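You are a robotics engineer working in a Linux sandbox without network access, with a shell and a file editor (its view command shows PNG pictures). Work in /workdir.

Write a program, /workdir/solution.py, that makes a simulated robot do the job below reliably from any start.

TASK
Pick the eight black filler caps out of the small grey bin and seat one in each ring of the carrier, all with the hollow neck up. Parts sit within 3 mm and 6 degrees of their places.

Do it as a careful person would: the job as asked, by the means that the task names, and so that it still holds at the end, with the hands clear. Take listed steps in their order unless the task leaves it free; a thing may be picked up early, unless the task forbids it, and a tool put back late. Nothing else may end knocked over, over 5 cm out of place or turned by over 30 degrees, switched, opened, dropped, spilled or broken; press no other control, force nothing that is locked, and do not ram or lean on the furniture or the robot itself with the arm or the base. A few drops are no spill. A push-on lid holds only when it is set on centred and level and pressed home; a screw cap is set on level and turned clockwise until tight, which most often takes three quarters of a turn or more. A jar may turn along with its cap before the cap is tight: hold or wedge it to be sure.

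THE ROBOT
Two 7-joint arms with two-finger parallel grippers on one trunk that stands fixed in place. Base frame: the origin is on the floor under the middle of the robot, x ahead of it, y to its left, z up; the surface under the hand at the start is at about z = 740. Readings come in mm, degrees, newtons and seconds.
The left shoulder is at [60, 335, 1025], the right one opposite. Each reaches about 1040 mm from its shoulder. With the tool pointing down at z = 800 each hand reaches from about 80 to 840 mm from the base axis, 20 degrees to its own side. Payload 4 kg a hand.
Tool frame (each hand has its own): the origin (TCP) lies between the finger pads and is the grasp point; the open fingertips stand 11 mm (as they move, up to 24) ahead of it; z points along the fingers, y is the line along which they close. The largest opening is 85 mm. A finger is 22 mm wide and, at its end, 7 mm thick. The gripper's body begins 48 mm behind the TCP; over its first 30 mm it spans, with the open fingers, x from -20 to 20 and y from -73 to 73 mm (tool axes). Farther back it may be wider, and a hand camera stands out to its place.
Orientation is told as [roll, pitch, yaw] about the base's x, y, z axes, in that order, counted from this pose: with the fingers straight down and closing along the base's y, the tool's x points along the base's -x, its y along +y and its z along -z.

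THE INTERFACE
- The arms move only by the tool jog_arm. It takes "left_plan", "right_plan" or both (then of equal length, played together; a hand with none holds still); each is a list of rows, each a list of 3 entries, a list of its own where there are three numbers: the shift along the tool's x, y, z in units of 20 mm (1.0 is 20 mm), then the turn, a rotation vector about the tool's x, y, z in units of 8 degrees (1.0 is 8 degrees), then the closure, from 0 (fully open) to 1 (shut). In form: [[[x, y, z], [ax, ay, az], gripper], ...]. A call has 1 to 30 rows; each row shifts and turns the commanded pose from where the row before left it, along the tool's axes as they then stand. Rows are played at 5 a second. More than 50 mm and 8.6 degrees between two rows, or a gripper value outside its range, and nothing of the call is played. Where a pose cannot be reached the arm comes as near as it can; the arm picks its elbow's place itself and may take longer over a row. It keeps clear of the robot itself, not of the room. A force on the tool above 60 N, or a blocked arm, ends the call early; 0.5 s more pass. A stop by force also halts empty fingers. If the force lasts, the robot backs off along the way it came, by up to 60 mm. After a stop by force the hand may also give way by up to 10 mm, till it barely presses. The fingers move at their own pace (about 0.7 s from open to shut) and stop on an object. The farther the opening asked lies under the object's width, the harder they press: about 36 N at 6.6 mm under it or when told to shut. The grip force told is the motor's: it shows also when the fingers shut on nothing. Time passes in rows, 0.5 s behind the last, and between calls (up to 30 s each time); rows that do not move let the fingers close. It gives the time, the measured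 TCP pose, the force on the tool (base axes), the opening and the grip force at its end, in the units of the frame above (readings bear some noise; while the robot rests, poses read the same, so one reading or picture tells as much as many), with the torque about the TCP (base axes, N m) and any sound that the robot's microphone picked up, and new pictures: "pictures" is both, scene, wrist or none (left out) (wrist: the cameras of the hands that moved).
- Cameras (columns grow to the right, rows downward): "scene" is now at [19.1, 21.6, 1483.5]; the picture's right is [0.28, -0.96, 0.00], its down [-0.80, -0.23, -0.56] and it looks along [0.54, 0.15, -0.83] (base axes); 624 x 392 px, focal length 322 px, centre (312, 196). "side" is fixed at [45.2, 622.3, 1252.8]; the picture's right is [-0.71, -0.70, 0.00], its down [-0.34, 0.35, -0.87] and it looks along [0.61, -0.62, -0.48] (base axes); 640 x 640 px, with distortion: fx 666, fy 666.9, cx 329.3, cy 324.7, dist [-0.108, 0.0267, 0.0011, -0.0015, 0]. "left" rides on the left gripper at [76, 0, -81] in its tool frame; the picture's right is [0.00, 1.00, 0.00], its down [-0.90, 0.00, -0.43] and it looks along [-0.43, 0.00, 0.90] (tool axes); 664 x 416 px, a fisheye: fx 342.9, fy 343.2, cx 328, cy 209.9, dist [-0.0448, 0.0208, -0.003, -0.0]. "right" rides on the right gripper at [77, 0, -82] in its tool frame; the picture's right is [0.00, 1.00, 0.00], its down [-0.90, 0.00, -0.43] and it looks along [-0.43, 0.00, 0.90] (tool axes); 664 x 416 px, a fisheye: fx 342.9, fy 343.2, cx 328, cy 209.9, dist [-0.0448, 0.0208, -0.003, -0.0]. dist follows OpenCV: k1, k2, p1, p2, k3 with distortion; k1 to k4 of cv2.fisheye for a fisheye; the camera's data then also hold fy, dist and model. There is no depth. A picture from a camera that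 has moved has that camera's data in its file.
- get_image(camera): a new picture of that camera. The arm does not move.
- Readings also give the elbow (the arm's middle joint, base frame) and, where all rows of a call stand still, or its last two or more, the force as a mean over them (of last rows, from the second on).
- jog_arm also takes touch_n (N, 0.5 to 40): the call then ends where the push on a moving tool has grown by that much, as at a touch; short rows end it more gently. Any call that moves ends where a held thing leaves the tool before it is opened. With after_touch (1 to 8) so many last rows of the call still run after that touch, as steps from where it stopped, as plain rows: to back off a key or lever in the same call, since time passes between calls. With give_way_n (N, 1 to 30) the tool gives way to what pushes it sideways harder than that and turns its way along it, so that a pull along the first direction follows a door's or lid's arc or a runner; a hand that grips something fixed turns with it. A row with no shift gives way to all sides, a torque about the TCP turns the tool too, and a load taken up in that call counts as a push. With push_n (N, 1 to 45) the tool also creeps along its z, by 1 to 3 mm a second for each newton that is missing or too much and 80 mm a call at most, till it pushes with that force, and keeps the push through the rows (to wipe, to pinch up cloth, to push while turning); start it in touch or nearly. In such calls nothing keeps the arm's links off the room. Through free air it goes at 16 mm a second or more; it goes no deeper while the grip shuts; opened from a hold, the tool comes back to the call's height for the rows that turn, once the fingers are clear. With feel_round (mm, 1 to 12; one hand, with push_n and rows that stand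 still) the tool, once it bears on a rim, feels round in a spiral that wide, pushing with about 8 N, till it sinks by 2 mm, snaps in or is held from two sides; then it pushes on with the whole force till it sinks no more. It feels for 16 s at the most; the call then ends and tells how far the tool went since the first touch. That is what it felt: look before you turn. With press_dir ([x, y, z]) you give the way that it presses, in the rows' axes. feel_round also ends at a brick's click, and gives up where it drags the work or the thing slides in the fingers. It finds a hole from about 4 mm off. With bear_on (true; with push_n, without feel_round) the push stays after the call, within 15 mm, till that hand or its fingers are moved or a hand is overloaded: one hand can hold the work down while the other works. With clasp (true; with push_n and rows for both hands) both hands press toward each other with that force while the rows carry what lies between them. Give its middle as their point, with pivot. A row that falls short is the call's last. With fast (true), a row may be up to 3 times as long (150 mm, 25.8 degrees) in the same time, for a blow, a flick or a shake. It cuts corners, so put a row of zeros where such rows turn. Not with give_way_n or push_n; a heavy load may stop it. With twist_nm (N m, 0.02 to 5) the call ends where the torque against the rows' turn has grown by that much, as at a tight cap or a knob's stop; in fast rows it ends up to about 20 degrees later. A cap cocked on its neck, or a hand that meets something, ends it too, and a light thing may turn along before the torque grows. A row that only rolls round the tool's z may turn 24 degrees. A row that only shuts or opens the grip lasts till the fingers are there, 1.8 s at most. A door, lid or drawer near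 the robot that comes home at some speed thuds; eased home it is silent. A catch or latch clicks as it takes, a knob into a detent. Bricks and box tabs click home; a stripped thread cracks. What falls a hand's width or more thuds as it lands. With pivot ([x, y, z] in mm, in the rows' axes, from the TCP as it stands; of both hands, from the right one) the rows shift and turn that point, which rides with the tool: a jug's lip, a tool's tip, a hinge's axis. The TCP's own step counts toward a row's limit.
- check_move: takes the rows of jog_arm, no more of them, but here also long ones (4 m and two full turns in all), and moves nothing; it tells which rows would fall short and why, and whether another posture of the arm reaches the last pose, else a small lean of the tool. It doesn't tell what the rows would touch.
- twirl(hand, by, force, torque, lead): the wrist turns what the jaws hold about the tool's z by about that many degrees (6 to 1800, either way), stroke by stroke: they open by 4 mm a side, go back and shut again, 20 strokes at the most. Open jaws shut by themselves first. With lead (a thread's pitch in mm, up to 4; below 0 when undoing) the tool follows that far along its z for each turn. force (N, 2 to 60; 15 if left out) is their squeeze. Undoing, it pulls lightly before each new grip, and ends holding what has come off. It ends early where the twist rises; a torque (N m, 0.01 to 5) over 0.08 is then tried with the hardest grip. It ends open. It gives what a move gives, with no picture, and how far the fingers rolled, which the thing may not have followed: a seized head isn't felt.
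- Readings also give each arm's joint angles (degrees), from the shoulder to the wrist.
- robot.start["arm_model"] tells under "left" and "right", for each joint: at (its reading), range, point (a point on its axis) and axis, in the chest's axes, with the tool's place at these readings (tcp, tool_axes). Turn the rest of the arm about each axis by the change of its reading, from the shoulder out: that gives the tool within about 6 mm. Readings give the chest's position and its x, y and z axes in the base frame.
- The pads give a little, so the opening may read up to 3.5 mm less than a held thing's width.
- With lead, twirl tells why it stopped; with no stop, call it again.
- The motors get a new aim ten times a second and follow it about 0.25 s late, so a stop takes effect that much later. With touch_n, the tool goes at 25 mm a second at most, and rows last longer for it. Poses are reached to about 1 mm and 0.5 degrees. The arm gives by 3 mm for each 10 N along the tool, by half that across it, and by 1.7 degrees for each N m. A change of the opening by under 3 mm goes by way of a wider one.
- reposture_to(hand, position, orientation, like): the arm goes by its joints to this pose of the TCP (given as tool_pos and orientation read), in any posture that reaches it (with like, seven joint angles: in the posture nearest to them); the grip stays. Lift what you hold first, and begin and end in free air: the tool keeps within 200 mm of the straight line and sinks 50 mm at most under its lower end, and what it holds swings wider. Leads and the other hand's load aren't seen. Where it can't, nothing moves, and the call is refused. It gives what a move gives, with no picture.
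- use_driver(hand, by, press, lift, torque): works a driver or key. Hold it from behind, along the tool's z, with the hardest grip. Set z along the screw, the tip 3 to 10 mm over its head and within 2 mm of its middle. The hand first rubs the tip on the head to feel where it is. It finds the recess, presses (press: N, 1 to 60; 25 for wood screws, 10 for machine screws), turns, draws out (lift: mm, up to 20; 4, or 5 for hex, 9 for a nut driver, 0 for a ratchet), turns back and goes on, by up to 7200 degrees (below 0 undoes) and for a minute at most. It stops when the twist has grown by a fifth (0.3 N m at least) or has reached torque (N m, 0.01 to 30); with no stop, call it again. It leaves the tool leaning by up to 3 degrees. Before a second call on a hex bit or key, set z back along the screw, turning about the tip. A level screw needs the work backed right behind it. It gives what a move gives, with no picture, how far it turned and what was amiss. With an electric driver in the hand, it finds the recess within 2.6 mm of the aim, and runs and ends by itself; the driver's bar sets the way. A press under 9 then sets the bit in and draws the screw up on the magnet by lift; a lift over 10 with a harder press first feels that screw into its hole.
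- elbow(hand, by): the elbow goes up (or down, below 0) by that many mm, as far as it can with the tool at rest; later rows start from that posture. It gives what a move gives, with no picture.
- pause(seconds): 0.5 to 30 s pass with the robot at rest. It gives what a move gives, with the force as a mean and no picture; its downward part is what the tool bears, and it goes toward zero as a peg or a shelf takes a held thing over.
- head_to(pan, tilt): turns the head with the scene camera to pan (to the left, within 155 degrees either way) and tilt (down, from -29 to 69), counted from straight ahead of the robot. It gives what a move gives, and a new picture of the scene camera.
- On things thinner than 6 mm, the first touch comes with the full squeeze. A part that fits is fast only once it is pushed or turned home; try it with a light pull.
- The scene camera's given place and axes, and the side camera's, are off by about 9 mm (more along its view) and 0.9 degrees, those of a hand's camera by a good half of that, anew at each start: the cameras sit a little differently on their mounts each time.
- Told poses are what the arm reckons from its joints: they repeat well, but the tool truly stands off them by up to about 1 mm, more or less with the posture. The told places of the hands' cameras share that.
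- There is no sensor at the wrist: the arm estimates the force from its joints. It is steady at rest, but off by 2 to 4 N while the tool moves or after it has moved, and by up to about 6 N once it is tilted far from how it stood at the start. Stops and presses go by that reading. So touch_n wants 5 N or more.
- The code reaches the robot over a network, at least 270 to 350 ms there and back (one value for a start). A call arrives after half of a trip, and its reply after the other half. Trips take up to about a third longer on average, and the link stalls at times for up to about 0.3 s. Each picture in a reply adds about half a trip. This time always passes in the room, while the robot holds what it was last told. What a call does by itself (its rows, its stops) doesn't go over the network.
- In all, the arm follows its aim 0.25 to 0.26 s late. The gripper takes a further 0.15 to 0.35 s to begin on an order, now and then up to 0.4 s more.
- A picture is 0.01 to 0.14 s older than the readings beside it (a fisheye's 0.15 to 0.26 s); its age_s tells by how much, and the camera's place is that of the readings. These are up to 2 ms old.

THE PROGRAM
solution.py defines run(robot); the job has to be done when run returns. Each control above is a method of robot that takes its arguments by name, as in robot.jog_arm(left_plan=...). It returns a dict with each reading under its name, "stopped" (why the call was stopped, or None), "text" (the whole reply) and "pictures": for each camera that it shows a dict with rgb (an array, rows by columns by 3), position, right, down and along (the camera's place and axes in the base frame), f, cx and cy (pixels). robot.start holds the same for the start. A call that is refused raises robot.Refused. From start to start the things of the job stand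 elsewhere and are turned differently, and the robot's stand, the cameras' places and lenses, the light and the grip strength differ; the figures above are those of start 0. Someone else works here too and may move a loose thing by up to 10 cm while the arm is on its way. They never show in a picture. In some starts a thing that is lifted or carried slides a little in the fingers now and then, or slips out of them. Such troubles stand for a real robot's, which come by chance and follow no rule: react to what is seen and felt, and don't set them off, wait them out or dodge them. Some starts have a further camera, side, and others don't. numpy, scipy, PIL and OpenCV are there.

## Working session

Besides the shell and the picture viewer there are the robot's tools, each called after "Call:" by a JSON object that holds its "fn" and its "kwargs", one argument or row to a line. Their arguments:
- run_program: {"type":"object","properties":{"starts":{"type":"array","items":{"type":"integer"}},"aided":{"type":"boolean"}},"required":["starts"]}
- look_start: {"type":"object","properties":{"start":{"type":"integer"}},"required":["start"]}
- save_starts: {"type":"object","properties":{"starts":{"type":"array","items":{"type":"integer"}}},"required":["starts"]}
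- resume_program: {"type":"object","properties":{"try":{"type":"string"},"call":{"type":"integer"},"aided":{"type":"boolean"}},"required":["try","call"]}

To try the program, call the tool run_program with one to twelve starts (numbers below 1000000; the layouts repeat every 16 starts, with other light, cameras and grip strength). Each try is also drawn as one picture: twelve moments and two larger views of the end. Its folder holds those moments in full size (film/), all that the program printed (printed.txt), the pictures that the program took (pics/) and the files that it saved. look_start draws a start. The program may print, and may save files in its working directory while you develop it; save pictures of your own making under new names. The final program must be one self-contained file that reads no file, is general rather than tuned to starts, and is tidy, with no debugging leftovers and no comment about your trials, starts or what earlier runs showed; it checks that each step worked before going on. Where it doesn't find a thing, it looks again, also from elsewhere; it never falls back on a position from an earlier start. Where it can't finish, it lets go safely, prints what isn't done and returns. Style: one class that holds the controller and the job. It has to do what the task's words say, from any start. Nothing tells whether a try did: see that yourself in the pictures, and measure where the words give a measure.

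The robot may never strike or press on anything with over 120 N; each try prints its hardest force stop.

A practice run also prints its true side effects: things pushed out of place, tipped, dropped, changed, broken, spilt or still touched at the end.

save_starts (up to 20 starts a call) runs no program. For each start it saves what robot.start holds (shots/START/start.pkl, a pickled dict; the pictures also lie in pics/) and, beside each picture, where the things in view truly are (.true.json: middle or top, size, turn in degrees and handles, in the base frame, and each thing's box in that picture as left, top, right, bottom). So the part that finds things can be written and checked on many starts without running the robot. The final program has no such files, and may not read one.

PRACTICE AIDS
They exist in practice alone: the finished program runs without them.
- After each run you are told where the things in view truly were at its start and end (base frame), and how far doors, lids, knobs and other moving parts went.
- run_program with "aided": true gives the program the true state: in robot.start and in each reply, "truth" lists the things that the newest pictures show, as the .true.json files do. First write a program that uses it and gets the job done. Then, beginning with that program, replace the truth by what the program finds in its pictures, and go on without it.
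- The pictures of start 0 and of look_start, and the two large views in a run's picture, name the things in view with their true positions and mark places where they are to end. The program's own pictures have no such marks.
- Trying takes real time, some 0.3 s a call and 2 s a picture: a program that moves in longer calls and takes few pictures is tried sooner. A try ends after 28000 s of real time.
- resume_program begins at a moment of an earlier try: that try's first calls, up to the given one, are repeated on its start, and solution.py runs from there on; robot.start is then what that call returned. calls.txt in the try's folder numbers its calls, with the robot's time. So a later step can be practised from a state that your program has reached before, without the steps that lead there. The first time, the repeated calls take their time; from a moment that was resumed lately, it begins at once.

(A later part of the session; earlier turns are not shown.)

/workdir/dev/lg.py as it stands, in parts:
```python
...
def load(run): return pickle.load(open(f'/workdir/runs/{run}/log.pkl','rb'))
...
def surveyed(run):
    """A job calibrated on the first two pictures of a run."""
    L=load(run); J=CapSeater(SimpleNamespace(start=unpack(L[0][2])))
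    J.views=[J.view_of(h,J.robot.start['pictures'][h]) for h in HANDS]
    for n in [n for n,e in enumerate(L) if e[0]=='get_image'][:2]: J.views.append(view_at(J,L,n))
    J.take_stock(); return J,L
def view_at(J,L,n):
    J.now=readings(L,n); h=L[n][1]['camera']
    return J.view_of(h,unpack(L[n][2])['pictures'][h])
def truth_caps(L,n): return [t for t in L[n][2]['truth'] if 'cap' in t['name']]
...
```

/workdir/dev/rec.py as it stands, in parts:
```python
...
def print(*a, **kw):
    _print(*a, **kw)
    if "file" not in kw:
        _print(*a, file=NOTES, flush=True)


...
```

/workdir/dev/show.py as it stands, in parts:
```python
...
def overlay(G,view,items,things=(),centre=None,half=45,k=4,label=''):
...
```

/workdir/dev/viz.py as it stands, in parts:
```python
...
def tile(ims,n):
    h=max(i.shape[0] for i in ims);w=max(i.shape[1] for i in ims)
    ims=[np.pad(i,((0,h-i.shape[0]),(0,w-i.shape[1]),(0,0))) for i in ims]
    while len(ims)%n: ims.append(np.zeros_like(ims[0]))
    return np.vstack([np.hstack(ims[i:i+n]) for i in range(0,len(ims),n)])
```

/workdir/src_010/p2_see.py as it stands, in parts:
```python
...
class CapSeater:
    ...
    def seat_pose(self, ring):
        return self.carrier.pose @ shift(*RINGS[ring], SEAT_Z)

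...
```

```bash
cd /workdir && cat > dev/rv.py <<'EOF'
exec(open('/workdir/dev/lg.py').read())
import re
def ring_cases(run):
    L=load(run); notes=open(f'runs/{run}/notes.txt').read().split('INSPECT')[1:]; seen=set()
    for blk in notes:
        if 'on_ring' not in blk: continue
        ns=[int(x) for x in re.findall(r'#(\d+)\]\s+RING',blk)][:3]; ring=int(blk.split()[0])
        if ring in seen: continue
        seen.add(ring); yield L,ring,ns,re.search(r'on_ring (.*)',blk)[1]
if __name__=='__main__':
  ims=[]
  for run in sys.argv[1:]:
    J,L=surveyed(run)
    for L,ring,ns,res in ring_cases(run):
        vs=[view_at(J,L,n) for n in ns]; s=J.seat_pose(ring)[:3,3]
        t=min([t for n in ns for t in truth_caps(L,n)],key=lambda t:np.linalg.norm(t['centre']-s))
        print(run,ring,ns,res,'truth',t['centre']-s,t['tilt'])
        ims+=[show.overlay(G,v,[],centre=s,half=70,k=1.5,label=f"{run[9:]} r{ring} t{t['tilt']}") for v in vs]+[np.zeros((5,5,3),np.uint8)]*(3-len(vs))
  cv2.imwrite('v/a.png',tile(ims,6))
EOF
python3 dev/rv.py 010_start{32,33,40,42,43,45,46,47}
```

```text
010_start40 4 [110, 114, 118] err [0.9 1.  1.8] tilt 147/140 truth [-0.2 -3.9 -5.6] 140
010_start43 2 [77, 81, 85] None truth [-1.5  4.2  4.7] 108
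010_start45 1 [53, 57, 61] None truth [2.2 2.7 3. ] 101
010_start46 5 [158, 163, 168] None truth [-3.6  1.1  5.9] 109
```

```bash
cd /workdir && wc -l src/*.py && cat src/p1_base.py
```

```text
  661 src/p1_base.py
  249 src/p2_see.py
  557 src/p3_do.py
 1467 total
"""Seat eight filler caps, neck up, in the rings of a carrier.

The hand cameras are calibrated on the finger pads and on the things in view.
Carrier, bin and caps are found by fitting their outlines to the pictures.
A cap that lies neck up is taken by the neck. Any other is taken by the flange
or the rib and turned over by passing it to the other hand.

Lengths are in mm, angles in degrees, and poses are 4 x 4 matrices.
"""

import warnings
from types import SimpleNamespace

import cv2
import numpy as np
from scipy import ndimage
from scipy.spatial.distance import cdist
from scipy.spatial.transform import Rotation

HANDS = ("left", "right")
OTHER = {"left": "right", "right": "left"}
SIDE = {"left": 1.0, "right": -1.0}
POINTING_DOWN = np.diag([-1.0, 1.0, -1.0, 1.0])
FULL_OPENING = 85.0
ROUGH_TABLE_Z = 740.0
TRAVEL_HEIGHT = 145.0  # of the TCP over the table
APPROACH = 50.0  # from the last look at a cap to the grasp
STANDOFF = 70.0  # between the hands before and after a cap is passed on
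ARM_GAP = 185.0  # between the middle lines of the two arms
PLAIN = 0.55  # the least score of an outline that is really there
MOST_STEPS, MOST_TROUBLES = 120, 12

# A cap's frame: origin in its middle, z toward the neck's mouth, x along the rib.
CAP_END = 17.5
FLANGE_R, FLANGE_LOW, FLANGE_HIGH = 26.7, -8.7, -3.6
NECK_R, MOUTH_R, MOUTH_Z = 18.9, 15.3, 16.7
BOSS_R, BORE_R, BOSS_Z = 6.5, 3.85, 7.45  # the small tube inside the neck
# How a cap can lie: lean, height of its middle, yaws.
RESTS = ((180.0, 17.5, [0]),  # on its mouth
         (0.0, 17.5, [0]),  # upright on its rib
         (18.4, 17.5, range(0, 360, 30)),  # on its rib and its flange
         (113.0, 23.4, range(0, 360, 20)))  # on its side

# The carrier's frame: origin under its middle, x along the rows.
RINGS = np.array([(x, y) for y in (-64.0, 64.0) for x in (-120.0, -40.0, 40.0, 120.0)])
RING_R, RING_WALL_R, LEDGE_R = 33.4, 29.2, 23.7
RING_LOW, LEDGE_Z, RING_HIGH = 48.8, 53.7, 63.0
SEAT_Z = 63.0  # of a seated cap's middle

BIN_HALF, BIN_HIGH, BIN_WALL, BIN_FLOOR = 150.0, 60.0, 3.0, 5.0

# Ways to hold a cap. The pads meet it at the height contact and reach past that by depth.
# The hand comes from the neck's side (facing 180) or the rib's, with this opening, at one
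# of the spins about the cap's axis and one of the tilts about its own closing line.
NECK = SimpleNamespace(width=38.2, opening=51.0, facing=180.0, contact=9.0, depth=6.5,
                       spins=range(0, 360, 15), tilts=range(-30, 31, 10), cost=0.0)
FLANGE = SimpleNamespace(width=53.8, opening=63.0, facing=0.0, contact=-6.0, depth=13.0,
                         spins=range(0, 360, 15), tilts=range(-90, 91, 10), cost=4.0)
RIB = SimpleNamespace(width=6.0, opening=20.0, facing=0.0, contact=-13.0, depth=2.5,
                      spins=(0, 180), tilts=range(-20, 21, 10), cost=12.0)

# Where a hand surveys the table from: x, y toward its own side, and yaw.
LOOKOUTS = ((610, 190, 180), (520, 260, 110), (690, 90, 180), (640, 400, 160), (380, 150, 180))

PARKING = {"left": (330, 530), "right": (345, -420)}  # the right side has a wall

# By how much a fit may shift a thing along x, y, z and turn it about them.
FIXED = (1e-4,) * 6
MOUNT_PLAY = (5.0, 5.0, 8.0, 0.7, 0.7, 0.7)
LYING_PLAY = (5.0, 5.0, 0.3, 0.7, 0.7, 20.0)
STANDING_PLAY = (2.0, 2.0, 0.2, 0.02, 0.02, 1.0)
HELD_PLAY = (0.3, 0.3, 0.3, 0.1, 0.1, 0.1)
SLID_PLAY = (1.0, 0.5, 1.0, 0.5, 2.0, 0.5)
PERCHED_PLAY = (3.0, 3.0, 3.0, 8.0, 8.0, 8.0)
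SEATED_PLAY = (2.0, 2.0, 1.0, 2.0, 2.0, 1e-4)

# The part of the table that is mapped, as cells.
CELL = 3.0
MAP_X, MAP_Y = np.arange(101.0, 1100.0, CELL), np.arange(-810.0, 810.0, CELL)


# --- Poses -------------------------------------------------------------------

def unit(v):
    return v / np.maximum(np.linalg.norm(v, axis=-1, keepdims=True), 1e-9)


def shift(x=0.0, y=0.0, z=0.0):
    """Translations; the arguments may be arrays."""
    offset = np.stack(np.broadcast_arrays(x, y, z), -1)
    pose = np.tile(np.eye(4), offset.shape[:-1] + (1, 1))
    pose[..., :3, 3] = offset
    return pose


def turn(x=0.0, y=0.0, z=0.0):
    """Rotations by rotation vectors; the arguments may be arrays."""
    vector = np.stack(np.broadcast_arrays(x, y, z), -1)
    pose = np.tile(np.eye(4), vector.shape[:-1] + (1, 1))
    matrices = Rotation.from_rotvec(vector.reshape(-1, 3), degrees=True).as_matrix()
    pose[..., :3, :3] = matrices.reshape(vector.shape + (3,))
    return pose


def turn_between(a, b):
    """The rotation vector, in the axes of a, that turns pose a into pose b."""
    return Rotation.from_matrix(a[:3, :3].T @ b[:3, :3]).as_rotvec(degrees=True)


def to_world(pose, points):
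    return points @ np.swapaxes(pose[..., :3, :3], -1, -2) + pose[..., None, :3, 3]


def to_local(pose, points):
    return (points - pose[:3, 3]) @ pose[:3, :3]


def distance(a, b):
    return np.linalg.norm(a[..., :3, 3] - b[..., :3, 3], axis=-1)


def axis_angle(a, b):
    """The angle between the z axes of two poses."""
    return np.degrees(np.arccos(np.clip((a[..., :3, 2] * b[..., :3, 2]).sum(-1), -1, 1)))


def aligned(pose, like):
    """A pose turned about its own z so that it is as near as can be to another."""
    return pose @ turn(z=np.degrees(np.arctan2(like[:3, 0] @ pose[:3, 1], like[:3, 0] @ pose[:3, 0])))


def combinations(*values):
    return [grid.ravel() for grid in np.meshgrid(*values, indexing="ij")]


def straight_path(start, goal, step):
    """Poses from start (left out) to goal, at most step mm and 8 degrees apart."""
    rotation = turn_between(start, goal)
    count = max(1.0, distance(start, goal) / step, np.linalg.norm(rotation) / 8.0)
    part = np.linspace(0.0, 1.0, int(np.ceil(count)) + 1)[1:]
    path = start @ turn(*np.outer(rotation, part))
    path[:, :3, 3] = start[:3, 3] + np.outer(part, goal[:3, 3] - start[:3, 3])
    return path


def roll_pitch_yaw(pose):
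    with warnings.catch_warnings():
        warnings.simplefilter("ignore")  # gimbal lock does no harm here
        return Rotation.from_matrix((pose @ POINTING_DOWN)[:3, :3]).as_euler("xyz", degrees=True)


# --- The arms ----------------------------------------------------------------

def arm_model(start, hand):
    """An arm's joint axes and tool pose in the base frame, at the start's angles."""
    model = start["arm_model"][hand]
    chest = shift(*start["chest position"])
    chest[:3, :3] = np.transpose(start["chest axes"])
    tool = shift(*model["tcp"])
    tool[:3, :3] = Rotation.from_matrix(np.transpose(model["tool_axes"])).as_matrix()
    axes = unit(np.array(model["axis"]) @ chest[:3, :3].T)
    limits = np.array(model["range"])
    limits[3, 0] += 12.0  # a stretched elbow has no reach to spare
    return SimpleNamespace(
        at=np.array(model["at"]), limits=limits, tool=chest @ tool,
        points=to_world(chest, np.array(model["point"])), axes=axes,
        crosses=[np.cross(np.eye(3), axis) for axis in axes])


def forward(arm, angles):
    """Tool poses, joint places and joint axes for rows of joint angles."""
    change = np.radians(angles - arm.at)[..., None, None]
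    link = np.tile(np.eye(4), (len(angles), 1, 1))
    points, axes = [], []
    for i, cross in enumerate(arm.crosses):
        points.append(link[:, :3, :3] @ arm.points[i] + link[:, :3, 3])
        axes.append(link[:, :3, :3] @ arm.axes[i])
        link[:, :3, :3] = link[:, :3, :3] @ (
            np.eye(3) + np.sin(change[:, i]) * cross + (1 - np.cos(change[:, i])) * (cross @ cross))
        link[:, :3, 3] = points[-1] - link[:, :3, :3] @ arm.points[i]
    return link @ arm.tool, np.stack(points, 1), np.stack(axes, 1)


def inverse(arm, goals, angles, rounds, elbow_up=False):
    """Joint angles for tool poses by least joint motion, and what is left short."""
    for _ in range(rounds):
        tools, points, axes = forward(arm, angles)
        twist = Rotation.from_matrix(goals[:, :3, :3] @ np.swapaxes(tools[:, :3, :3], 1, 2))
        error = np.hstack([(goals - tools)[:, :3, 3] / 300, twist.as_rotvec()])
        columns = np.concatenate([np.cross(axes, tools[:, None, :3, 3] - points) / 300, axes], 2)
        if elbow_up:
            columns[:, 2] = 0
        normal = np.swapaxes(columns, 1, 2) @ columns + 1e-3 * np.eye(6)
        step = (columns @ np.linalg.solve(normal, error[..., None]))[..., 0]
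        angles = angles + np.degrees(step / np.maximum(1, 2 * np.abs(step).max(1, keepdims=True)))
    return angles, 300 * np.linalg.norm(error, axis=1)


def joint_room(arm, angles):
    """How far the joint nearest to an end of its range is from it."""
    return np.minimum(angles - arm.limits[:, 0], arm.limits[:, 1] - angles).min(-1)


def arm_points(arm, angles):
    """Points along the middle line of an arm and at its camera, for rows of joint angles."""
    tools, points, _ = forward(arm, angles)
    joints = [points[:, 1], points[:, 3], points[:, 5], tools[:, :3, 3],
              (tools @ shift(70, 0, -92))[:, :3, 3]]
    return np.hstack([np.linspace(a, b, 6, axis=1) for a, b in zip(joints, joints[1:])])


def postures(arm, goals):
    """Elbow-up joint angles for tool poses, and their joint room (-99: out of reach)."""
    length = np.linalg.norm(arm.tool[:3, 3] - arm.points[5])
    wrist = goals[:, :3, 3] - length * goals[:, :3, 2] - arm.points[1]
    angles = np.tile([0.0, 45.0, 0.0, 75.0, 0.0, 65.0, 0.0], (len(goals), 1))
    angles[:, 0] = np.degrees(np.arctan2(wrist[:, 1], wrist[:, 0])) * arm.axes[0, 2]
    tools = forward(arm, angles)[0]
    across = goals[:, :3, 0]
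    angles[:, 6] = (np.sign(arm.axes[6] @ arm.tool[:3, 2]) * np.degrees(np.arctan2(
        (across * tools[:, :3, 1]).sum(1), (across * tools[:, :3, 0]).sum(1))))
    angles, short = inverse(arm, goals, angles, 14, elbow_up=True)
    angles = (angles + 180) % 360 - 180
    return angles, np.where(short < 1.0, joint_room(arm, angles), -99.0)


# --- Shapes ------------------------------------------------------------------
# A shape is made of upright tubes (x, y, low z, high z, inner r, outer r) and of
# boxes (low corner, high corner). Its edges are rows of a point and a tangent.

def shape(tubes=(), boxes=(), edges=(), flanks=(), mouth=None, boss=None):
    boxes = np.array(boxes, float).reshape(-1, 2, 3)
    size = max([np.linalg.norm(np.abs(box).max(0)) for box in boxes]
               + [np.hypot(np.hypot(x, y) + outer, max(-low, high))
                  for x, y, low, high, _, outer in tubes])
    return SimpleNamespace(tubes=list(tubes), boxes=boxes, edges=list(edges), flanks=flanks,
                           mouth=mouth, boss=boss, size=size)


def circle(x, y, z, radius, count, first=0.0, last=360.0):
    angle = np.radians(first + (last - first) * (np.arange(count) + 0.5) / count)
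    cos, sin = np.cos(angle), np.sin(angle)
    return np.stack([x + radius * cos, y + radius * sin, z + 0 * cos, -sin, cos, 0 * cos], 1)


def segment(start, end, count):
    start, end = np.array(start, float), np.array(end, float)
    part = (np.arange(count)[:, None] + 0.5) / count
    return np.hstack([start + part * (end - start), np.tile(unit(end - start), (count, 1))])


def cap_shape():
    rims = [(FLANGE_LOW, FLANGE_R), (FLANGE_HIGH, FLANGE_R), (15.4, NECK_R), (17.0, 17.7)]
    return shape(
        tubes=[(0, 0, FLANGE_LOW, FLANGE_HIGH, 0, FLANGE_R), (0, 0, FLANGE_HIGH, 3, 0, 18.2),
               (0, 0, 3, 15.4, 0, NECK_R), (0, 0, 15.4, 17.0, 0, 17.7)],
        edges=[circle(0, 0, z, radius, 48) for z, radius in rims],
        flanks=[(FLANGE_LOW, FLANGE_HIGH, FLANGE_R, 2), (4, 14, NECK_R, 4)],
        mouth=circle(0, 0, MOUTH_Z, MOUTH_R, 32),
        boss=np.vstack([circle(0, 0, BOSS_Z, BOSS_R, 16) * (1, 1, 1, -1, -1, -1),
                        circle(0, 0, BOSS_Z, BORE_R, 10)]))


def carrier_shape():
    tubes, edges = [], []
    rims = [(RING_LOW, RING_R), (RING_LOW, LEDGE_R), (LEDGE_Z, LEDGE_R),
            (RING_HIGH, RING_WALL_R), (RING_HIGH, RING_R)]
    for x, y in RINGS:
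        gap = 90 * np.sign(y)
        tubes += [(x, y, RING_LOW, LEDGE_Z, LEDGE_R, RING_R),
                  (x, y, LEDGE_Z, RING_HIGH, RING_WALL_R, RING_R)]
        edges += [circle(x, y, z, radius, 24, gap + 48, gap + 312) for z, radius in rims]
    arms = [((x - 11, -33, 46), (x + 11, 33, 57)) for x in RINGS[:4, 0]]
    return shape(tubes, arms, edges)


def bin_shape():
    outer, inner, boxes = BIN_HALF, BIN_HALF - BIN_WALL, []
    for low, high in ((-outer, -inner), (inner, outer)):
        boxes += [((low, -outer, 0), (high, outer, BIN_HIGH)),
                  ((-outer, low, 0), (outer, high, BIN_HIGH))]
    ends = np.array([(inner, 15 - inner, BIN_HIGH), (inner, inner - 15, BIN_HIGH)])
    mouth = np.vstack([segment(*to_world(turn(z=yaw), ends), 40) for yaw in (0, 90, 180, 270)])
    return shape(boxes=boxes + [((-outer, -outer, 0), (outer, outer, BIN_FLOOR))], mouth=mouth)


def fingertip(opening):
    """How far the fingertips stand ahead of the TCP: they swing on links."""
    return 11.0 + 0.93 * (np.sqrt(57.1 ** 2 - (opening / 2 - 4.9) ** 2) - 43.0)


def gripper_shape(opening):
    """Pads, their backs, the knuckles and the links, then the body."""
    tip, boxes = fingertip(opening), []
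    for half, inner, outer, near, far in ((11, 0, 6.5, 0, 38), (7.5, 6.5, 13.5, 6, 42),
                                          (14, 0, 33, 41, 58), (20, -3, 31, 56, 75)):
        inner, outer = opening / 2 + inner, opening / 2 + outer
        boxes += [((-half, inner, tip - far), (half, outer, tip - near)),
                  ((-half, -outer, tip - far), (half, -inner, tip - near))]
    return shape([(0, 0, -150, -78, 0, 42)], boxes + [((-20, -73, -90), (20, 73, -48))])


def pads_shape(opening):
    tip, edges = fingertip(opening), []
    for y in (-opening / 2, opening / 2):
        edges += [segment((-6, y, tip), (6, y, tip), 12),
                  segment((-11, y, tip - 5), (-11, y, tip - 33), 20)]
    return shape(boxes=gripper_shape(opening).boxes[:2], edges=edges)


def hand_spheres(opening):
    """Spheres (x, y, z, radius) in the tool frame that outline the hand and its camera."""
    spheres = []
    for low, high in gripper_shape(opening).boxes:
        for x, y in zip(*combinations((low[0], high[0]), (low[1], high[1]))):
            spheres += [(x, y, z, 0) for z in np.linspace(low[2], high[2], 7)]
        for x in (low[0], high[0]):
            count = int((high[1] - low[1]) / 7) + 2
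            spheres += [(x, y, high[2], 0) for y in np.linspace(low[1], high[1], count)[1:-1]]
    spheres += [(0, 0, z, 48) for z in range(-100, -320, -35)]
    spheres += [(80, 0, -92, 32), (50, 0, -115, 25), (-50, 0, -115, 30),
                (52, -25, -165, 30), (52, 25, -165, 30)]
    return np.array(spheres, float)


CAP, CARRIER, BIN = cap_shape(), carrier_shape(), bin_shape()
CARRIER_BASE = shape(boxes=[((-165, -100, 0), (165, 100, 6)), ((-150, -20, 6), (150, 20, 46))])
CAP_BULK = shape([(0, 0, -CAP_END, FLANGE_LOW, 0, 21)] + CAP.tubes)
< truncated lines 334-359 >
...hypot(local[..., 0] - x, local[..., 1] - y)
        across = np.maximum(radius - outer, inner - radius) if inner else radius - outer
        along = np.maximum(low - local[..., 2], local[..., 2] - high)
        gap = np.minimum(gap, np.hypot(np.maximum(across, 0), np.maximum(along, 0))
                         + np.minimum(np.maximum(across, along), 0))
    for low, high in form.boxes:
        out = np.maximum(low - local, local - high)
        gap = np.minimum(gap, np.linalg.norm(np.maximum(out, 0), axis=-1)
                         + np.minimum(out.max(-1), 0))
    return gap


def sight_meets(form, pose, eye, points, limit=np.inf, grow=0.0):
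    """Which lines of sight meet a shape; with limit=1, only before they reach the points."""
    eye = to_local(pose, eye)
    sight = to_local(pose, points) - eye
    sight[np.abs(sight) < 1e-6] = 1e-6
    met = np.zeros(len(sight), bool)
    if (np.linalg.norm(np.cross(eye, unit(sight)), axis=1) > form.size + 2 * grow).all():
        return met
    for x, y, low, high, inner, outer in form.tubes:
        ends = (np.array([[low - grow], [high + grow]]) - eye[2]) / sight[:, 2]
        enter, leave = np.maximum(ends.min(0), 0), np.minimum(ends.max(0), limit)
        origin = eye[:2] - (x, y)
        a, b = (sight[:, :2] ** 2).sum(1), sight[:, :2] @ origin
        at = np.stack([np.minimum(np.maximum(-b / a, enter), leave), enter, leave])
        radius = np.sqrt(np.abs(a * at * at + 2 * b * at + origin @ origin))
        met |= (enter <= leave) & (radius[0] <= outer + grow) & (radius.max(0) >= inner - grow)
    for low, high in form.boxes:
        first, second = (low - grow - eye) / sight, (high + grow - eye) / sight
        met |= (np.maximum(np.minimum(first, second).max(1), 0)
                <= np.minimum(np.maximum(first, second).min(1), limit))
    return met


def outline(form, pose, eye):
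    """A shape's edges as seen from eye: points, and normals from dark to light.

    inside marks those within the silhouette, and trust tells how sharp each is.
    """
    eye, edges = to_local(pose, eye), [np.zeros((0, 6))] + form.edges
    for low, high, radius, count in form.flanks:
        spread = np.arccos(radius / max(np.hypot(*eye[:2]), radius))
        for angle in np.arctan2(eye[1], eye[0]) + np.array([-spread, spread]):
            x, y = radius * np.cos(angle), radius * np.sin(angle)
            edges.append(segment((x, y, low), (x, y, high), count))
    parts = [np.vstack(edges)]
    if form.mouth is not None and eye[2] - form.mouth[0, 2] > 0.3 * np.linalg.norm(eye):
        parts.append(form.mouth)
        if form.boss is not None:
            at_mouth = form.boss[:, :2] + eye[:2] * (MOUTH_Z - BOSS_Z) / (eye[2] - BOSS_Z)
            parts.append(form.boss[np.linalg.norm(at_mouth, axis=1) < MOUTH_R - 2])
    edges = np.vstack(parts)
    part = np.repeat(range(len(parts)), [len(each) for each in parts])
    points, inside = edges[:, :3], part > 0
    normals = unit(np.cross(points - eye, edges[:, 3:]))
    ahead = sight_meets(form, shift(), eye, points + 0.3 * normals)
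    behind = sight_meets(form, shift(), eye, points - 0.3 * normals)
    normals[ahead & ~inside] *= -1
    trust = np.ones(len(points))
    if form.boss is not None:  # the mouth's edge is rounded, and wanders with the light
        trust[part == 1] = 0.05
    return selected(SimpleNamespace(points=to_world(pose, points), normals=normals @ pose[:3, :3].T,
                                    inside=inside, trust=trust), (ahead != behind) | inside)


def selected(edges, keep):
    return SimpleNamespace(**{name: values[keep] for name, values in vars(edges).items()})


# --- Pictures ----------------------------------------------------------------

def project(view, points):
    """Pixels of points in a fisheye view."""
    local = to_local(view.pose, points)
    radius = np.maximum(np.hypot(local[..., 0], local[..., 1]), 1e-9)
    angle = np.minimum(np.arctan2(radius, local[..., 2]), 1.6)
    bent = angle * np.polyval(view.lens, angle * angle)
    return local[..., :2] * (bent / radius)[..., None] * view.focal + view.centre


def sights(view, pixels):
    """Points 1 mm from the camera on the lines of sight of pixels."""
    flat = (pixels - view.centre) / view.focal
    angle = bent = np.maximum(np.linalg.norm(flat, axis=-1, keepdims=True), 1e-9)
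    for _ in range(5):
        angle = bent / np.polyval(view.lens, angle * angle)
    return to_world(view.pose, np.hstack([flat * np.sin(angle) / bent, np.cos(angle)]))


def sample(image, pixels):
    """An image's values at pixels; 0 outside it."""
    flat = pixels.reshape(-1, 2)
    rows = np.vstack([flat, np.zeros((-len(flat) % 256 + 256, 2))]).astype(np.float32)
    values = cv2.remap(image, rows.reshape(-1, 256, 2), None, cv2.INTER_LINEAR)
    return values.ravel()[:len(flat)].reshape(pixels.shape[:-1])


def coarse_mask(view, test):
    """A picture-sized mask from a test of the line of sight of every fourth pixel."""
    height, width = view.grey.shape
    rows, columns = combinations(np.arange(1.5, height, 4), np.arange(1.5, width, 4))
    mask = test(sights(view, np.stack([columns, rows], 1))).reshape(len(np.unique(rows)), -1)
    return cv2.resize(mask.astype(np.float32), (width, height))


def nearest_edges(view, edges, reach):
    """The rising edge across each outline point, within reach pixels.

    Gives its offset in pixels, its contrast, and the pixels per mm along the normal.
    """
    points, normals = edges.points, edges.normals
    pixels = project(view, points)
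    tangents = unit(np.cross(normals, points - view.pose[:3, 3]))
    along = unit(project(view, points + tangents) - pixels)
    across = along[:, ::-1] * (-1, 1)
    scale = ((project(view, points + normals) - pixels) * across).sum(1)
    across *= np.sign(scale)[:, None]
    steps = np.arange(-reach - 1, reach + 1.1, 0.5)
    line = pixels[:, None] + across[:, None] * steps[:, None]
    profile = sum(sample(view.grey, line + side * along[:, None]) for side in (-1, 0, 1)) / 3
    slope, steps = profile[:, 2:] - profile[:, :-2], steps[1:-1]
    best = np.argmax((slope * np.exp(-0.5 * (steps / reach) ** 2))[:, 1:-1], 1) + 1
    before, peak, after = (slope[np.arange(len(best)), best + i] for i in (-1, 0, 1))
    fine = np.clip((before - after) / np.minimum(before - 2 * peak + after, -1e-6), -2, 2) / 4
    level = profile[np.arange(len(best)), best + 1]
    return steps[best] + fine, peak / (np.abs(level) + 12), np.abs(scale)


def edge_score(view, edges, width, moves=None):
    """How plainly, up to 1, the picture turns from dark to light at edges, for each of moves."""
    points = edges.points if moves is None else edges.points + moves[:, None]
    inner = sample(view.grey, project(view, points - width * edges.normals))
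    outer = sample(view.grey, project(view, points + width * edges.normals))
    return np.clip((outer - inner) / (outer + inner + 24) / 0.3, -0.5, 1)


def map_points(z):
    return np.stack(np.broadcast_arrays(MAP_X[:, None], MAP_Y, z), -1)


def best_match(layer, pattern, yaws):
    """Slide and turn pattern(x, y) over a map: the best score, x, y and yaw."""
    span = np.arange(-75, 76) * CELL
    grid = np.stack(np.broadcast_arrays(span[:, None], span, 0.0), -1)
    matches = []
    for yaw in yaws:
        local = to_local(turn(z=yaw), grid)
        kernel = pattern(local[..., 0], local[..., 1]).astype(np.float32)
        kernel /= np.where(kernel > 0, (kernel > 0).sum(), (kernel < 0).sum())
        score = cv2.filter2D(layer.astype(np.float32), -1, kernel.astype(np.float32),
                             borderType=cv2.BORDER_CONSTANT)
        i, j = np.unravel_index(score.argmax(), score.shape)
        matches.append((score[i, j], MAP_X[i], MAP_Y[j], yaw))
    return max(matches)


def carrier_pattern(x, y):
    """1 on the carrier's rings and arms, -1 on the light ground beside them."""
    radius = np.min([np.hypot(x - ring_x, y - ring_y) for ring_x, ring_y in RINGS], 0)
    from_arm = np.min([np.abs(x - ring_x) for ring_x in RINGS[:4, 0]], 0)
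    dark = ((radius > LEDGE_R) & (radius < RING_R) & (np.abs(y) < 88)
            | (from_arm < 9) & (np.abs(y) < 33))
    light = (radius > RING_R + 4) & (radius < RING_R + 14) & ((from_arm > 15) | (np.abs(y) > 64))
    return dark * 1.0 - light


def bin_pattern(x, y):
    """1 just inside the bin's rim, -1 just outside it."""
    out = np.maximum(np.abs(x), np.abs(y)) - BIN_HALF
    return ((out < 0) & (out > -60)) * 1.0 - ((out > 0) & (out < 30))


def camera_pose(picture):
    pose = shift(*picture["position"])
    axes = np.transpose([picture["right"], picture["down"], picture["along"]])
    pose[:3, :3] = Rotation.from_matrix(axes).as_matrix()
    return pose


def in_sight(view, points, things=(), but=None):
    """Which points lie in the picture, with no hand or dark thing in line with them."""
    pixels = project(view, points)
    seen = ((pixels > 4) & (pixels < np.array(view.grey.shape[::-1]) - 5)).all(1)
    seen &= np.linalg.norm(pixels - view.centre, axis=1) < 0.53 * view.grey.shape[1]
    for item in [*view.hands, *view.held.values(), *things]:
        if item is not but and seen.any():
            limit, grow = (1.0, 0.0) if item.form is BIN else (np.inf, 1.5)
            seen[seen] = ~sight_meets(item.form, item.pose, view.pose[:3, 3], points[seen],
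                                      limit, grow)
    return seen


def visible_outline(view, item, things=()):
    edges = outline(item.form, item.pose, view.pose[:3, 3])
    if all(item.form is not form for form in (CAP, CARRIER, BIN)):
        return edges
    seen = in_sight(view, edges.points, things, item)
    if item.form is CAP:
        seen[edges.inside] = in_sight(view, edges.points[edges.inside], but=item)
    return selected(edges, seen)


def support(views, item, things=(), width=1.2):
    """The mean edge scores of a thing's silhouette and of its inside, and their point counts."""
    scores, inside = [], []
    for view in views:
        edges = visible_outline(view, item, things)
        pixel = distance(view.pose, item.pose) / view.focal[0]
        scores.append(edge_score(view, edges, max(width, 1.5 * pixel)))
        inside.append(edges.inside)
    scores, inside = np.concatenate(scores), np.concatenate(inside)
    return SimpleNamespace(rim=scores[~inside].sum() / max((~inside).sum(), 1),
                           mouth=scores[inside].sum() / max(inside.sum(), 1),
                           both=scores.sum() / max(len(scores), 25),
                           count=(~inside).sum(), mouth_count=inside.sum())


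def best_placed(poses, offsets, views, things):
    """Poses of a cap, each moved by the one of offsets that suits the views best; best first."""
    ranking = []
    for pose in poses:
        total, count = 0, 20
        for view in views:
            edges = visible_outline(view, thing(CAP, pose), things)
            total = total + edge_score(view, edges, 2.2, offsets).sum(1)
            count += len(edges.points)
        ranking.append((total.max() / count, shift(*offsets[total.argmax()]) @ pose))
    return [pose for _, pose in sorted(ranking, key=lambda trial: -trial[0])]


def edge_rates(frame, edges):
    """How far edges move along their normals for small shifts and turns of a frame."""
    normals = edges.normals @ frame[:3, :3]
    return np.hstack([normals, np.radians(np.cross(to_local(frame, edges.points), normals))])


def mapped(view, image, z):
    """An image laid on the plane at height z, and where that is not hidden by a hand."""
    if view.clear is None:
        view.clear = coarse_mask(view, lambda points: in_sight(view, points))
        view.clear = cv2.erode(view.clear, np.ones((5, 5)))
    pixels = project(view, map_points(z))
    return sample(image, pixels), sample(view.clear, pixels) > 0.99


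def cell_of(points):
    cells = np.rint((points[..., :2] - (MAP_X[0], MAP_Y[0])) / CELL).astype(int)
    return (np.clip(cells[..., 0], 0, len(MAP_X) - 1), np.clip(cells[..., 1], 0, len(MAP_Y) - 1))


def disc(outer, inner=-1.0):
    span = np.arange(-int(outer / CELL), int(outer / CELL) + 1) * CELL
    radius = np.hypot(span[:, None], span)
    return ((radius <= outer) & (radius > inner)).astype(np.uint8)


def dark_spots(view, z):
    """Places at height z where something dark of a cap's size is seen, the plainest first."""
    level, seen = mapped(view, np.log(view.grey + 12), z)
    means, enough = [], True
    for kernel in (disc(20), disc(43, 33)):
        kernel = kernel / kernel.sum()
        share = cv2.filter2D(seen.astype(np.float32), -1, kernel)
        means.append(cv2.filter2D(level * seen, -1, kernel) / np.maximum(share, 0.1))
        enough &= share > 0.6
    contrast = (means[1] - means[0]) * enough
    peaks = (contrast > 0.3) & (contrast == ndimage.maximum_filter(contrast, 13))
    spots = map_points(z)[peaks]
    middle = np.minimum(means[0] + 0.65 * contrast, np.log(0.55 * np.percentile(view.grey, 80)))
    plain = np.ones(len(spots), bool)
    for radii, sign, least in (((6, 11, 15), -1, 0.85), ((38,), 1, 0.65)):
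        cells = cell_of(spots[:, None] + np.vstack([circle(0, 0, 0, r, 24)[:, :3] for r in radii]))
        agree = seen[cells] & (sign * (level[cells] - middle[peaks][:, None]) > 0)
        plain &= agree.sum(1) > least * seen[cells].sum(1)
    return spots[plain][np.argsort(-contrast[peaks][plain])]


def grain(view, points, first, second):
    """The picture's slope at points along two directions, as a complex number, squared."""
    def slope(step):
        ahead, behind = (sample(view.grey, project(view, points + s * step)) for s in (1, -1))
        return np.log((ahead + 12) / (behind + 12))

    return (slope(first) + 1j * slope(second)) ** 2


def rib_seen(views, pose):
    """How plainly, up to 1, a cap's back shows a straight rib, and the rib's turn from its x."""
    x, y = combinations(*[np.arange(-15, 15.1, 0.75)] * 2)
    points = to_world(pose, shift(x, y, FLANGE_LOW - 4)[np.hypot(x, y) < 15, :3, 3])
    slopes = np.concatenate([grain(view, points[in_sight(view, points)], *pose[:3, :2].T)
                             for view in views])
    return (abs(slopes.sum()) / (np.abs(slopes).sum() + 1e-6),
            np.degrees(np.angle(slopes.sum())) / 2 + 90)


def traced(views, item, things=(), inside_only=False):
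    """How plainly, up to 1, edges run along an outline, whichever side is the darker one."""
    scores = []
    for view in views:
        edges = visible_outline(view, item, things)
        edges = selected(edges, edges.inside | (not inside_only))
        along = unit(np.cross(edges.normals, edges.points - view.pose[:3, 3]))
        slopes = np.array([grain(view, edges.points + aside * edges.normals, edges.normals, along)
                           for aside in (-1.2, 0, 1.2)])
        scores += list(slopes.real.sum(0) / (np.abs(slopes).sum(0) + 0.02))
    return np.sum(scores) / max(len(scores), 20)
```

```bash
cd /workdir && cat src/p2_see.py
```

```text
# --- The job -----------------------------------------------------------------

class CapSeater:
    """Looks, plans and moves. A step that goes wrong raises RuntimeError."""

    def __init__(self, robot):
        self.robot, self.now = robot, robot.start
        self.arms = {hand: arm_model(robot.start, hand) for hand in HANDS}
        self.mounts = {
            hand: np.linalg.inv(self.tool(hand)) @ camera_pose(robot.start["pictures"][hand])
            for hand in HANDS}
        self.closure = dict.fromkeys(HANDS, 0.0)
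        self.held = {}  # hand: its grip, the cap's pose in its tool frame, and if that is usable
        self.table_z = ROUGH_TABLE_Z
        self.carrier = self.bin = None
        self.caps, self.views = [], []  # loose caps, and the newest views
        self.filled, self.doubtful = set(), set()  # rings
        self.table_seen = np.zeros((len(MAP_X), len(MAP_Y)), bool)
        self.other_seen = self.table_seen.copy()
        self.free_room = np.full(self.table_seen.shape, np.inf)
        self.calibrated = self.surveyed = False
        self.aim, self.misses = None, []  # the tool pose being tried, and those that failed

    # Readings and pictures

    def tool(self, hand):
        pose = shift(*self.now[hand + "_tool_pos"])
        pose[:3, :3] = Rotation.from_euler("xyz", self.now[hand + "_orientation"],
                                           degrees=True).as_matrix()
        return pose @ POINTING_DOWN

    def opening(self, hand):
        return self.now[hand + "_gripper_width"]

    def angles(self, hand):
        return np.array(self.now[hand + "_joint angles"])

    def view_of(self, hand, picture):
        rgb = picture["rgb"].astype(np.float32)
        red, green, blue = cv2.split(np.log(cv2.GaussianBlur(rgb, (0, 0), 2.0) + 8))
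        hands = [thing(gripper_shape(self.opening(each)), self.tool(each)) for each in HANDS]
        held = {each: thing(CAP, self.tool(each) @ hold.pose) for each, hold in self.held.items()}
        return SimpleNamespace(
            hand=hand, tool=self.tool(hand), pose=self.tool(hand) @ self.mounts[hand],
            opening=self.opening(hand), hands=hands, held=held,
            clear=None, spots=None,
            focal=np.array([picture["f"], picture["fy"]]),
            centre=np.array([picture["cx"], picture["cy"]]),
            lens=np.append(picture["dist"][3::-1], 1.0),
            grey=cv2.GaussianBlur(rgb.mean(2), (0, 0), 0.6), green=green - (red + blue) / 2)

    def look(self, hand):
        self.take(self.robot.pause(seconds=0.5))
        view = self.view_of(hand, self.robot.get_image(camera=hand)["pictures"][hand])
        self.views = self.views[-11:] + [view]
        return view

    # Fitting outlines

    def seat_pose(self, ring):
        return self.carrier.pose @ shift(*RINGS[ring], SEAT_Z)

    def things(self):
        seated = [thing(CAP, self.seat_pose(ring)) for ring in self.filled | self.doubtful]
        return [item for item in (self.carrier, self.bin) if item] + self.caps + seated

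    def adjust(self, fits, reaches, things=(), axes=None, mounts=False):
        """Move things, and with mounts the cameras, till their outlines lie on the edges seen.

        fits holds a thing, its views and its play: by how much it may shift and turn
        along axes. Edges are sought within each of reaches (pixels) in turn.
        """
        play = np.ravel([each for _, _, each in fits] + [MOUNT_PLAY if mounts else FIXED] * 2)
        moved = np.zeros(len(play))
        axes = turn() if axes is None else shift(*-axes[:3, 3]) @ axes
        for reach in reaches:
            normal, pull = np.diag(play ** -2), -moved * play ** -2
            frames = [shift(*item.pose[:3, 3]) @ axes for item, _, _ in fits]
            for slot, (item, views, _) in enumerate(fits):
                for view in views:
                    edges = visible_outline(view, item, things)
                    if len(edges.points) == 0:
                        continue
                    offset, contrast, scale = nearest_edges(view, edges, reach)
                    weight = (edges.trust * np.clip(contrast / 0.15, 0, 1) ** 2
                              / (1 + (offset / (0.4 * reach)) ** 2) ** 2)
                    rows = np.zeros((len(offset), len(fits) + 2, 6))
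                    rows[:, slot] = edge_rates(frames[slot], edges)
                    rows[:, HANDS.index(view.hand) - 2] = -edge_rates(view.pose, edges)
                    rows = rows.reshape(len(offset), -1) * scale[:, None]
                    normal += rows.T @ (rows * weight[:, None])
                    pull += rows.T @ (offset * weight)
            step = np.linalg.solve(normal, pull)
            moved += step
            steps = [shift(*each[:3]) @ turn(*each[3:]) for each in step.reshape(-1, 6)]
            for (item, _, _), frame, each in zip(fits, frames, steps):
                item.pose = frame @ each @ np.linalg.inv(frame) @ item.pose
            if mounts:
                for hand, each in zip(HANDS, steps[-2:]):
                    self.remount(hand, self.mounts[hand] @ each, [v for f in fits for v in f[1]])

    def remount(self, hand, mount, views=()):
        self.mounts[hand] = mount
        for view in self.views + list(views):
            if view.hand == hand:
                view.pose, view.clear = view.tool @ mount, None

    def find_pads(self, hand):
        """Shift a hand's camera so that its open pads are where the pictures show them."""
        views = [view for view in self.views if view.hand == hand]
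        view = SimpleNamespace(**vars(views[-1]))
        view.grey = np.max([each.grey for each in views], 0)
        pads = thing(pads_shape(view.opening), view.tool)
        best = np.zeros(3)
        for step in (3.0, 0.75):
            edges = outline(pads.form, pads.pose, view.pose[:3, 3])
            grid = best + step * np.transpose(combinations(*[range(-n, n + 1) for n in (5, 5, 8)]))
            scores = edge_score(view, edges, step * 0.8, -grid @ view.pose[:3, :3].T)
            best = grid[scores.mean(1).argmax()]
        self.remount(hand, self.mounts[hand] @ shift(*best), [view])
        return pads, [view], FIXED

    # Finding things

    def map_ground(self, view, z):
        """Where a view shows the table's colour on the plane at z, and where another."""
        green, seen = mapped(view, view.green, z)
        bright = mapped(view, view.grey, z)[0] > 0.3 * np.percentile(view.grey, 80)
        low, high = np.percentile(green[seen & bright], (5, 80))
        table = (green > (low + high) / 2) & bright
        return seen & table, seen & ~table

    def find_furniture(self, views, pads):
        """Find carrier and bin anew; tells whether both are plainly seen."""
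        dark, rim, weights = 0, 0, np.full((2, 1, 1), 0.5)
        for view in views:
            grey, seen = mapped(view, view.grey, self.table_z + 58)
            table, other = self.map_ground(view, self.table_z + BIN_HIGH)
            dark += seen * (grey < 0.45 * np.percentile(view.grey, 80))
            rim += other * 1.0 - table
            weights = weights + [seen, table | other]
        _, x, y, yaw = best_match(dark / weights[0], carrier_pattern, range(0, 180, 4))
        carrier = thing(CARRIER, shift(x, y, self.table_z) @ turn(z=yaw))
        rim = rim / weights[1] * (gap_to(CARRIER_BASE, carrier.pose, map_points(self.table_z)) > 20)
        _, x, y, yaw = best_match(rim, bin_pattern, range(0, 90, 4))
        box = thing(BIN, shift(x, y, self.table_z) @ turn(z=yaw))
        fits = [(item, views, (10, 10, 2, 0.1, 0.1, 4)) for item in (carrier, box)] + pads
        for reaches in ((12, 9, 6), (4, 3, 2, 2)):
            things = [carrier, box] + [thing(CAP, carrier.pose @ shift(*ring, SEAT_Z))
                                       for ring in RINGS if self.calibrated]
            self.adjust(fits, reaches, things, mounts=bool(pads))
        if min(traced(views, carrier, things), traced(views, box, things)) < PLAIN:
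            return False
        self.carrier, self.bin = carrier, box
        return True

    def map_obstacles(self, view):
        """Whatever large thing hides the table, save carrier and bin, is kept away from."""
        table, other = self.map_ground(view, self.table_z)
        points = map_points(self.table_z)[other]
        for form, item in ((BIN, self.bin), (CARRIER, self.carrier), (CARRIER_BASE, self.carrier)):
            other[other] = ~sight_meets(form, item.pose, view.pose[:3, 3], points, grow=8.0)
            points = map_points(self.table_z)[other]
        self.table_seen |= table
        self.other_seen |= other
        blocked = cv2.morphologyEx((self.other_seen & ~self.table_seen).astype(np.uint8),
                                   cv2.MORPH_OPEN, disc(39))
        self.free_room = CELL * ndimage.distance_transform_edt(1 - blocked)

    def floor_under(self, point):
        if np.abs(to_local(self.bin.pose, point)[:2]).max() < BIN_HALF:
            return self.table_z + BIN_FLOOR
        on_base = gap_to(CARRIER_BASE, self.carrier.pose, np.append(point[:2], self.table_z)) < 1
        return self.table_z + 6.0 * on_base

    def identify(self, point, views, things):
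        """The cap that best explains the outlines near a point, or None."""
        offsets = np.transpose(combinations(np.arange(-12, 13, 3.0), np.arange(-12, 13, 3.0), [0]))
        trials = []
        for lean, height, yaws in RESTS:
            poses = shift(*point[:2], self.floor_under(point) + height) @ turn(z=yaws) @ turn(lean)
            trials += best_placed(poses, offsets, views, things)[:2]
        best, least = None, 0.66
        for pose in trials:
            cap = thing(CAP, pose)
            self.adjust([(cap, views, LYING_PLAY)], (5, 3, 2, 2), things)
            found = support(views, cap, things)
            if found.mouth_count > 10:
                face = traced(views, cap, inside_only=True)
            else:
                face = 0.9 * rib_seen(views, cap.pose)[0] if cap.pose[2, 2] < -0.9 else 0.7
            score = (found.rim * found.count / (found.count + 8) + 0.5 * (face - 0.7)
                     - 0.12 * (abs(cap.pose[2, 2]) < 0.7))
            if found.count >= 30 and score > least and traced(views[-1:], cap, things) > PLAIN:
                best, least = cap, score
        if best:
            best.views = views
            if best.pose[2, 2] < -0.9:
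                best.pose = best.pose @ turn(z=rib_seen(views, best.pose)[1])
        return best

    def identify_on_ring(self, ring, views):
        """The cap that lies askew on a ring, or None."""
        things, aside = self.all_but_ring(ring), np.arange(-15, 16, 2.5)
        offsets = np.transpose(combinations(aside, aside, np.arange(0, 13, 2.5)))
        leans, yaws = combinations((5, 15, 30), range(0, 360, 45))
        poses = self.seat_pose(ring) @ turn(z=yaws) @ turn(leans)
        caps = [thing(CAP, pose) for pose in best_placed(poses, offsets, views, things)[:4]]
        for cap in caps:
            self.adjust([(cap, views, PERCHED_PLAY)], (4, 3, 2, 2), things)
        cap = max(caps, key=lambda cap: support(views, cap, things).both)
        return cap if support(views, cap, things).both > 0.5 else None

    def spots_in(self, view):
        if view.spots is None:
            spots = dark_spots(view, self.table_z + 23)
            spots = spots[(self.free_room[cell_of(spots)] > 10)
                          & (np.linalg.norm(spots - view.pose[:3, 3], axis=1) < 600)]
            view.spots = spots[in_sight(view, spots, [self.carrier])]
        return view.spots

    def views_showing(self, point):
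        """The newest views with a dark spot at a point."""
        return [view for view in self.views
                if (np.linalg.norm(self.spots_in(view) - point, axis=1) < 16).any()][-3:]

    def find_caps(self, view):
        """Bring the list of loose caps up to date with a view."""
        things = self.things()
        self.caps = [cap for cap in self.caps if distance(view.pose, cap.pose) > 400
                     or len(visible_outline(view, cap, things).points) < 55
                     or traced([view], cap, things) > 0.3]
        for spot in self.spots_in(view):
            near = [cap for cap in self.caps if distance(cap.pose, shift(*spot)) < 33]
            if all(traced([view], cap, self.things()) < PLAIN for cap in near):
                self.learn_cap(spot, near)

    def learn_cap(self, spot, replaced):
        others = [item for item in self.things() if all(item is not cap for cap in replaced)]
        views = self.views_showing(spot)
        for some in [views] * bool(views) + [[view] for view in views[::-1] if len(views) > 1]:
            cap = self.identify(spot, some, others)
            if cap and traced(views[-1:], cap, others) > PLAIN:
                self.caps = [each for each in self.caps if distance(each.pose, cap.pose) > 33]
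                self.caps.append(cap)
                return cap
        return None
```

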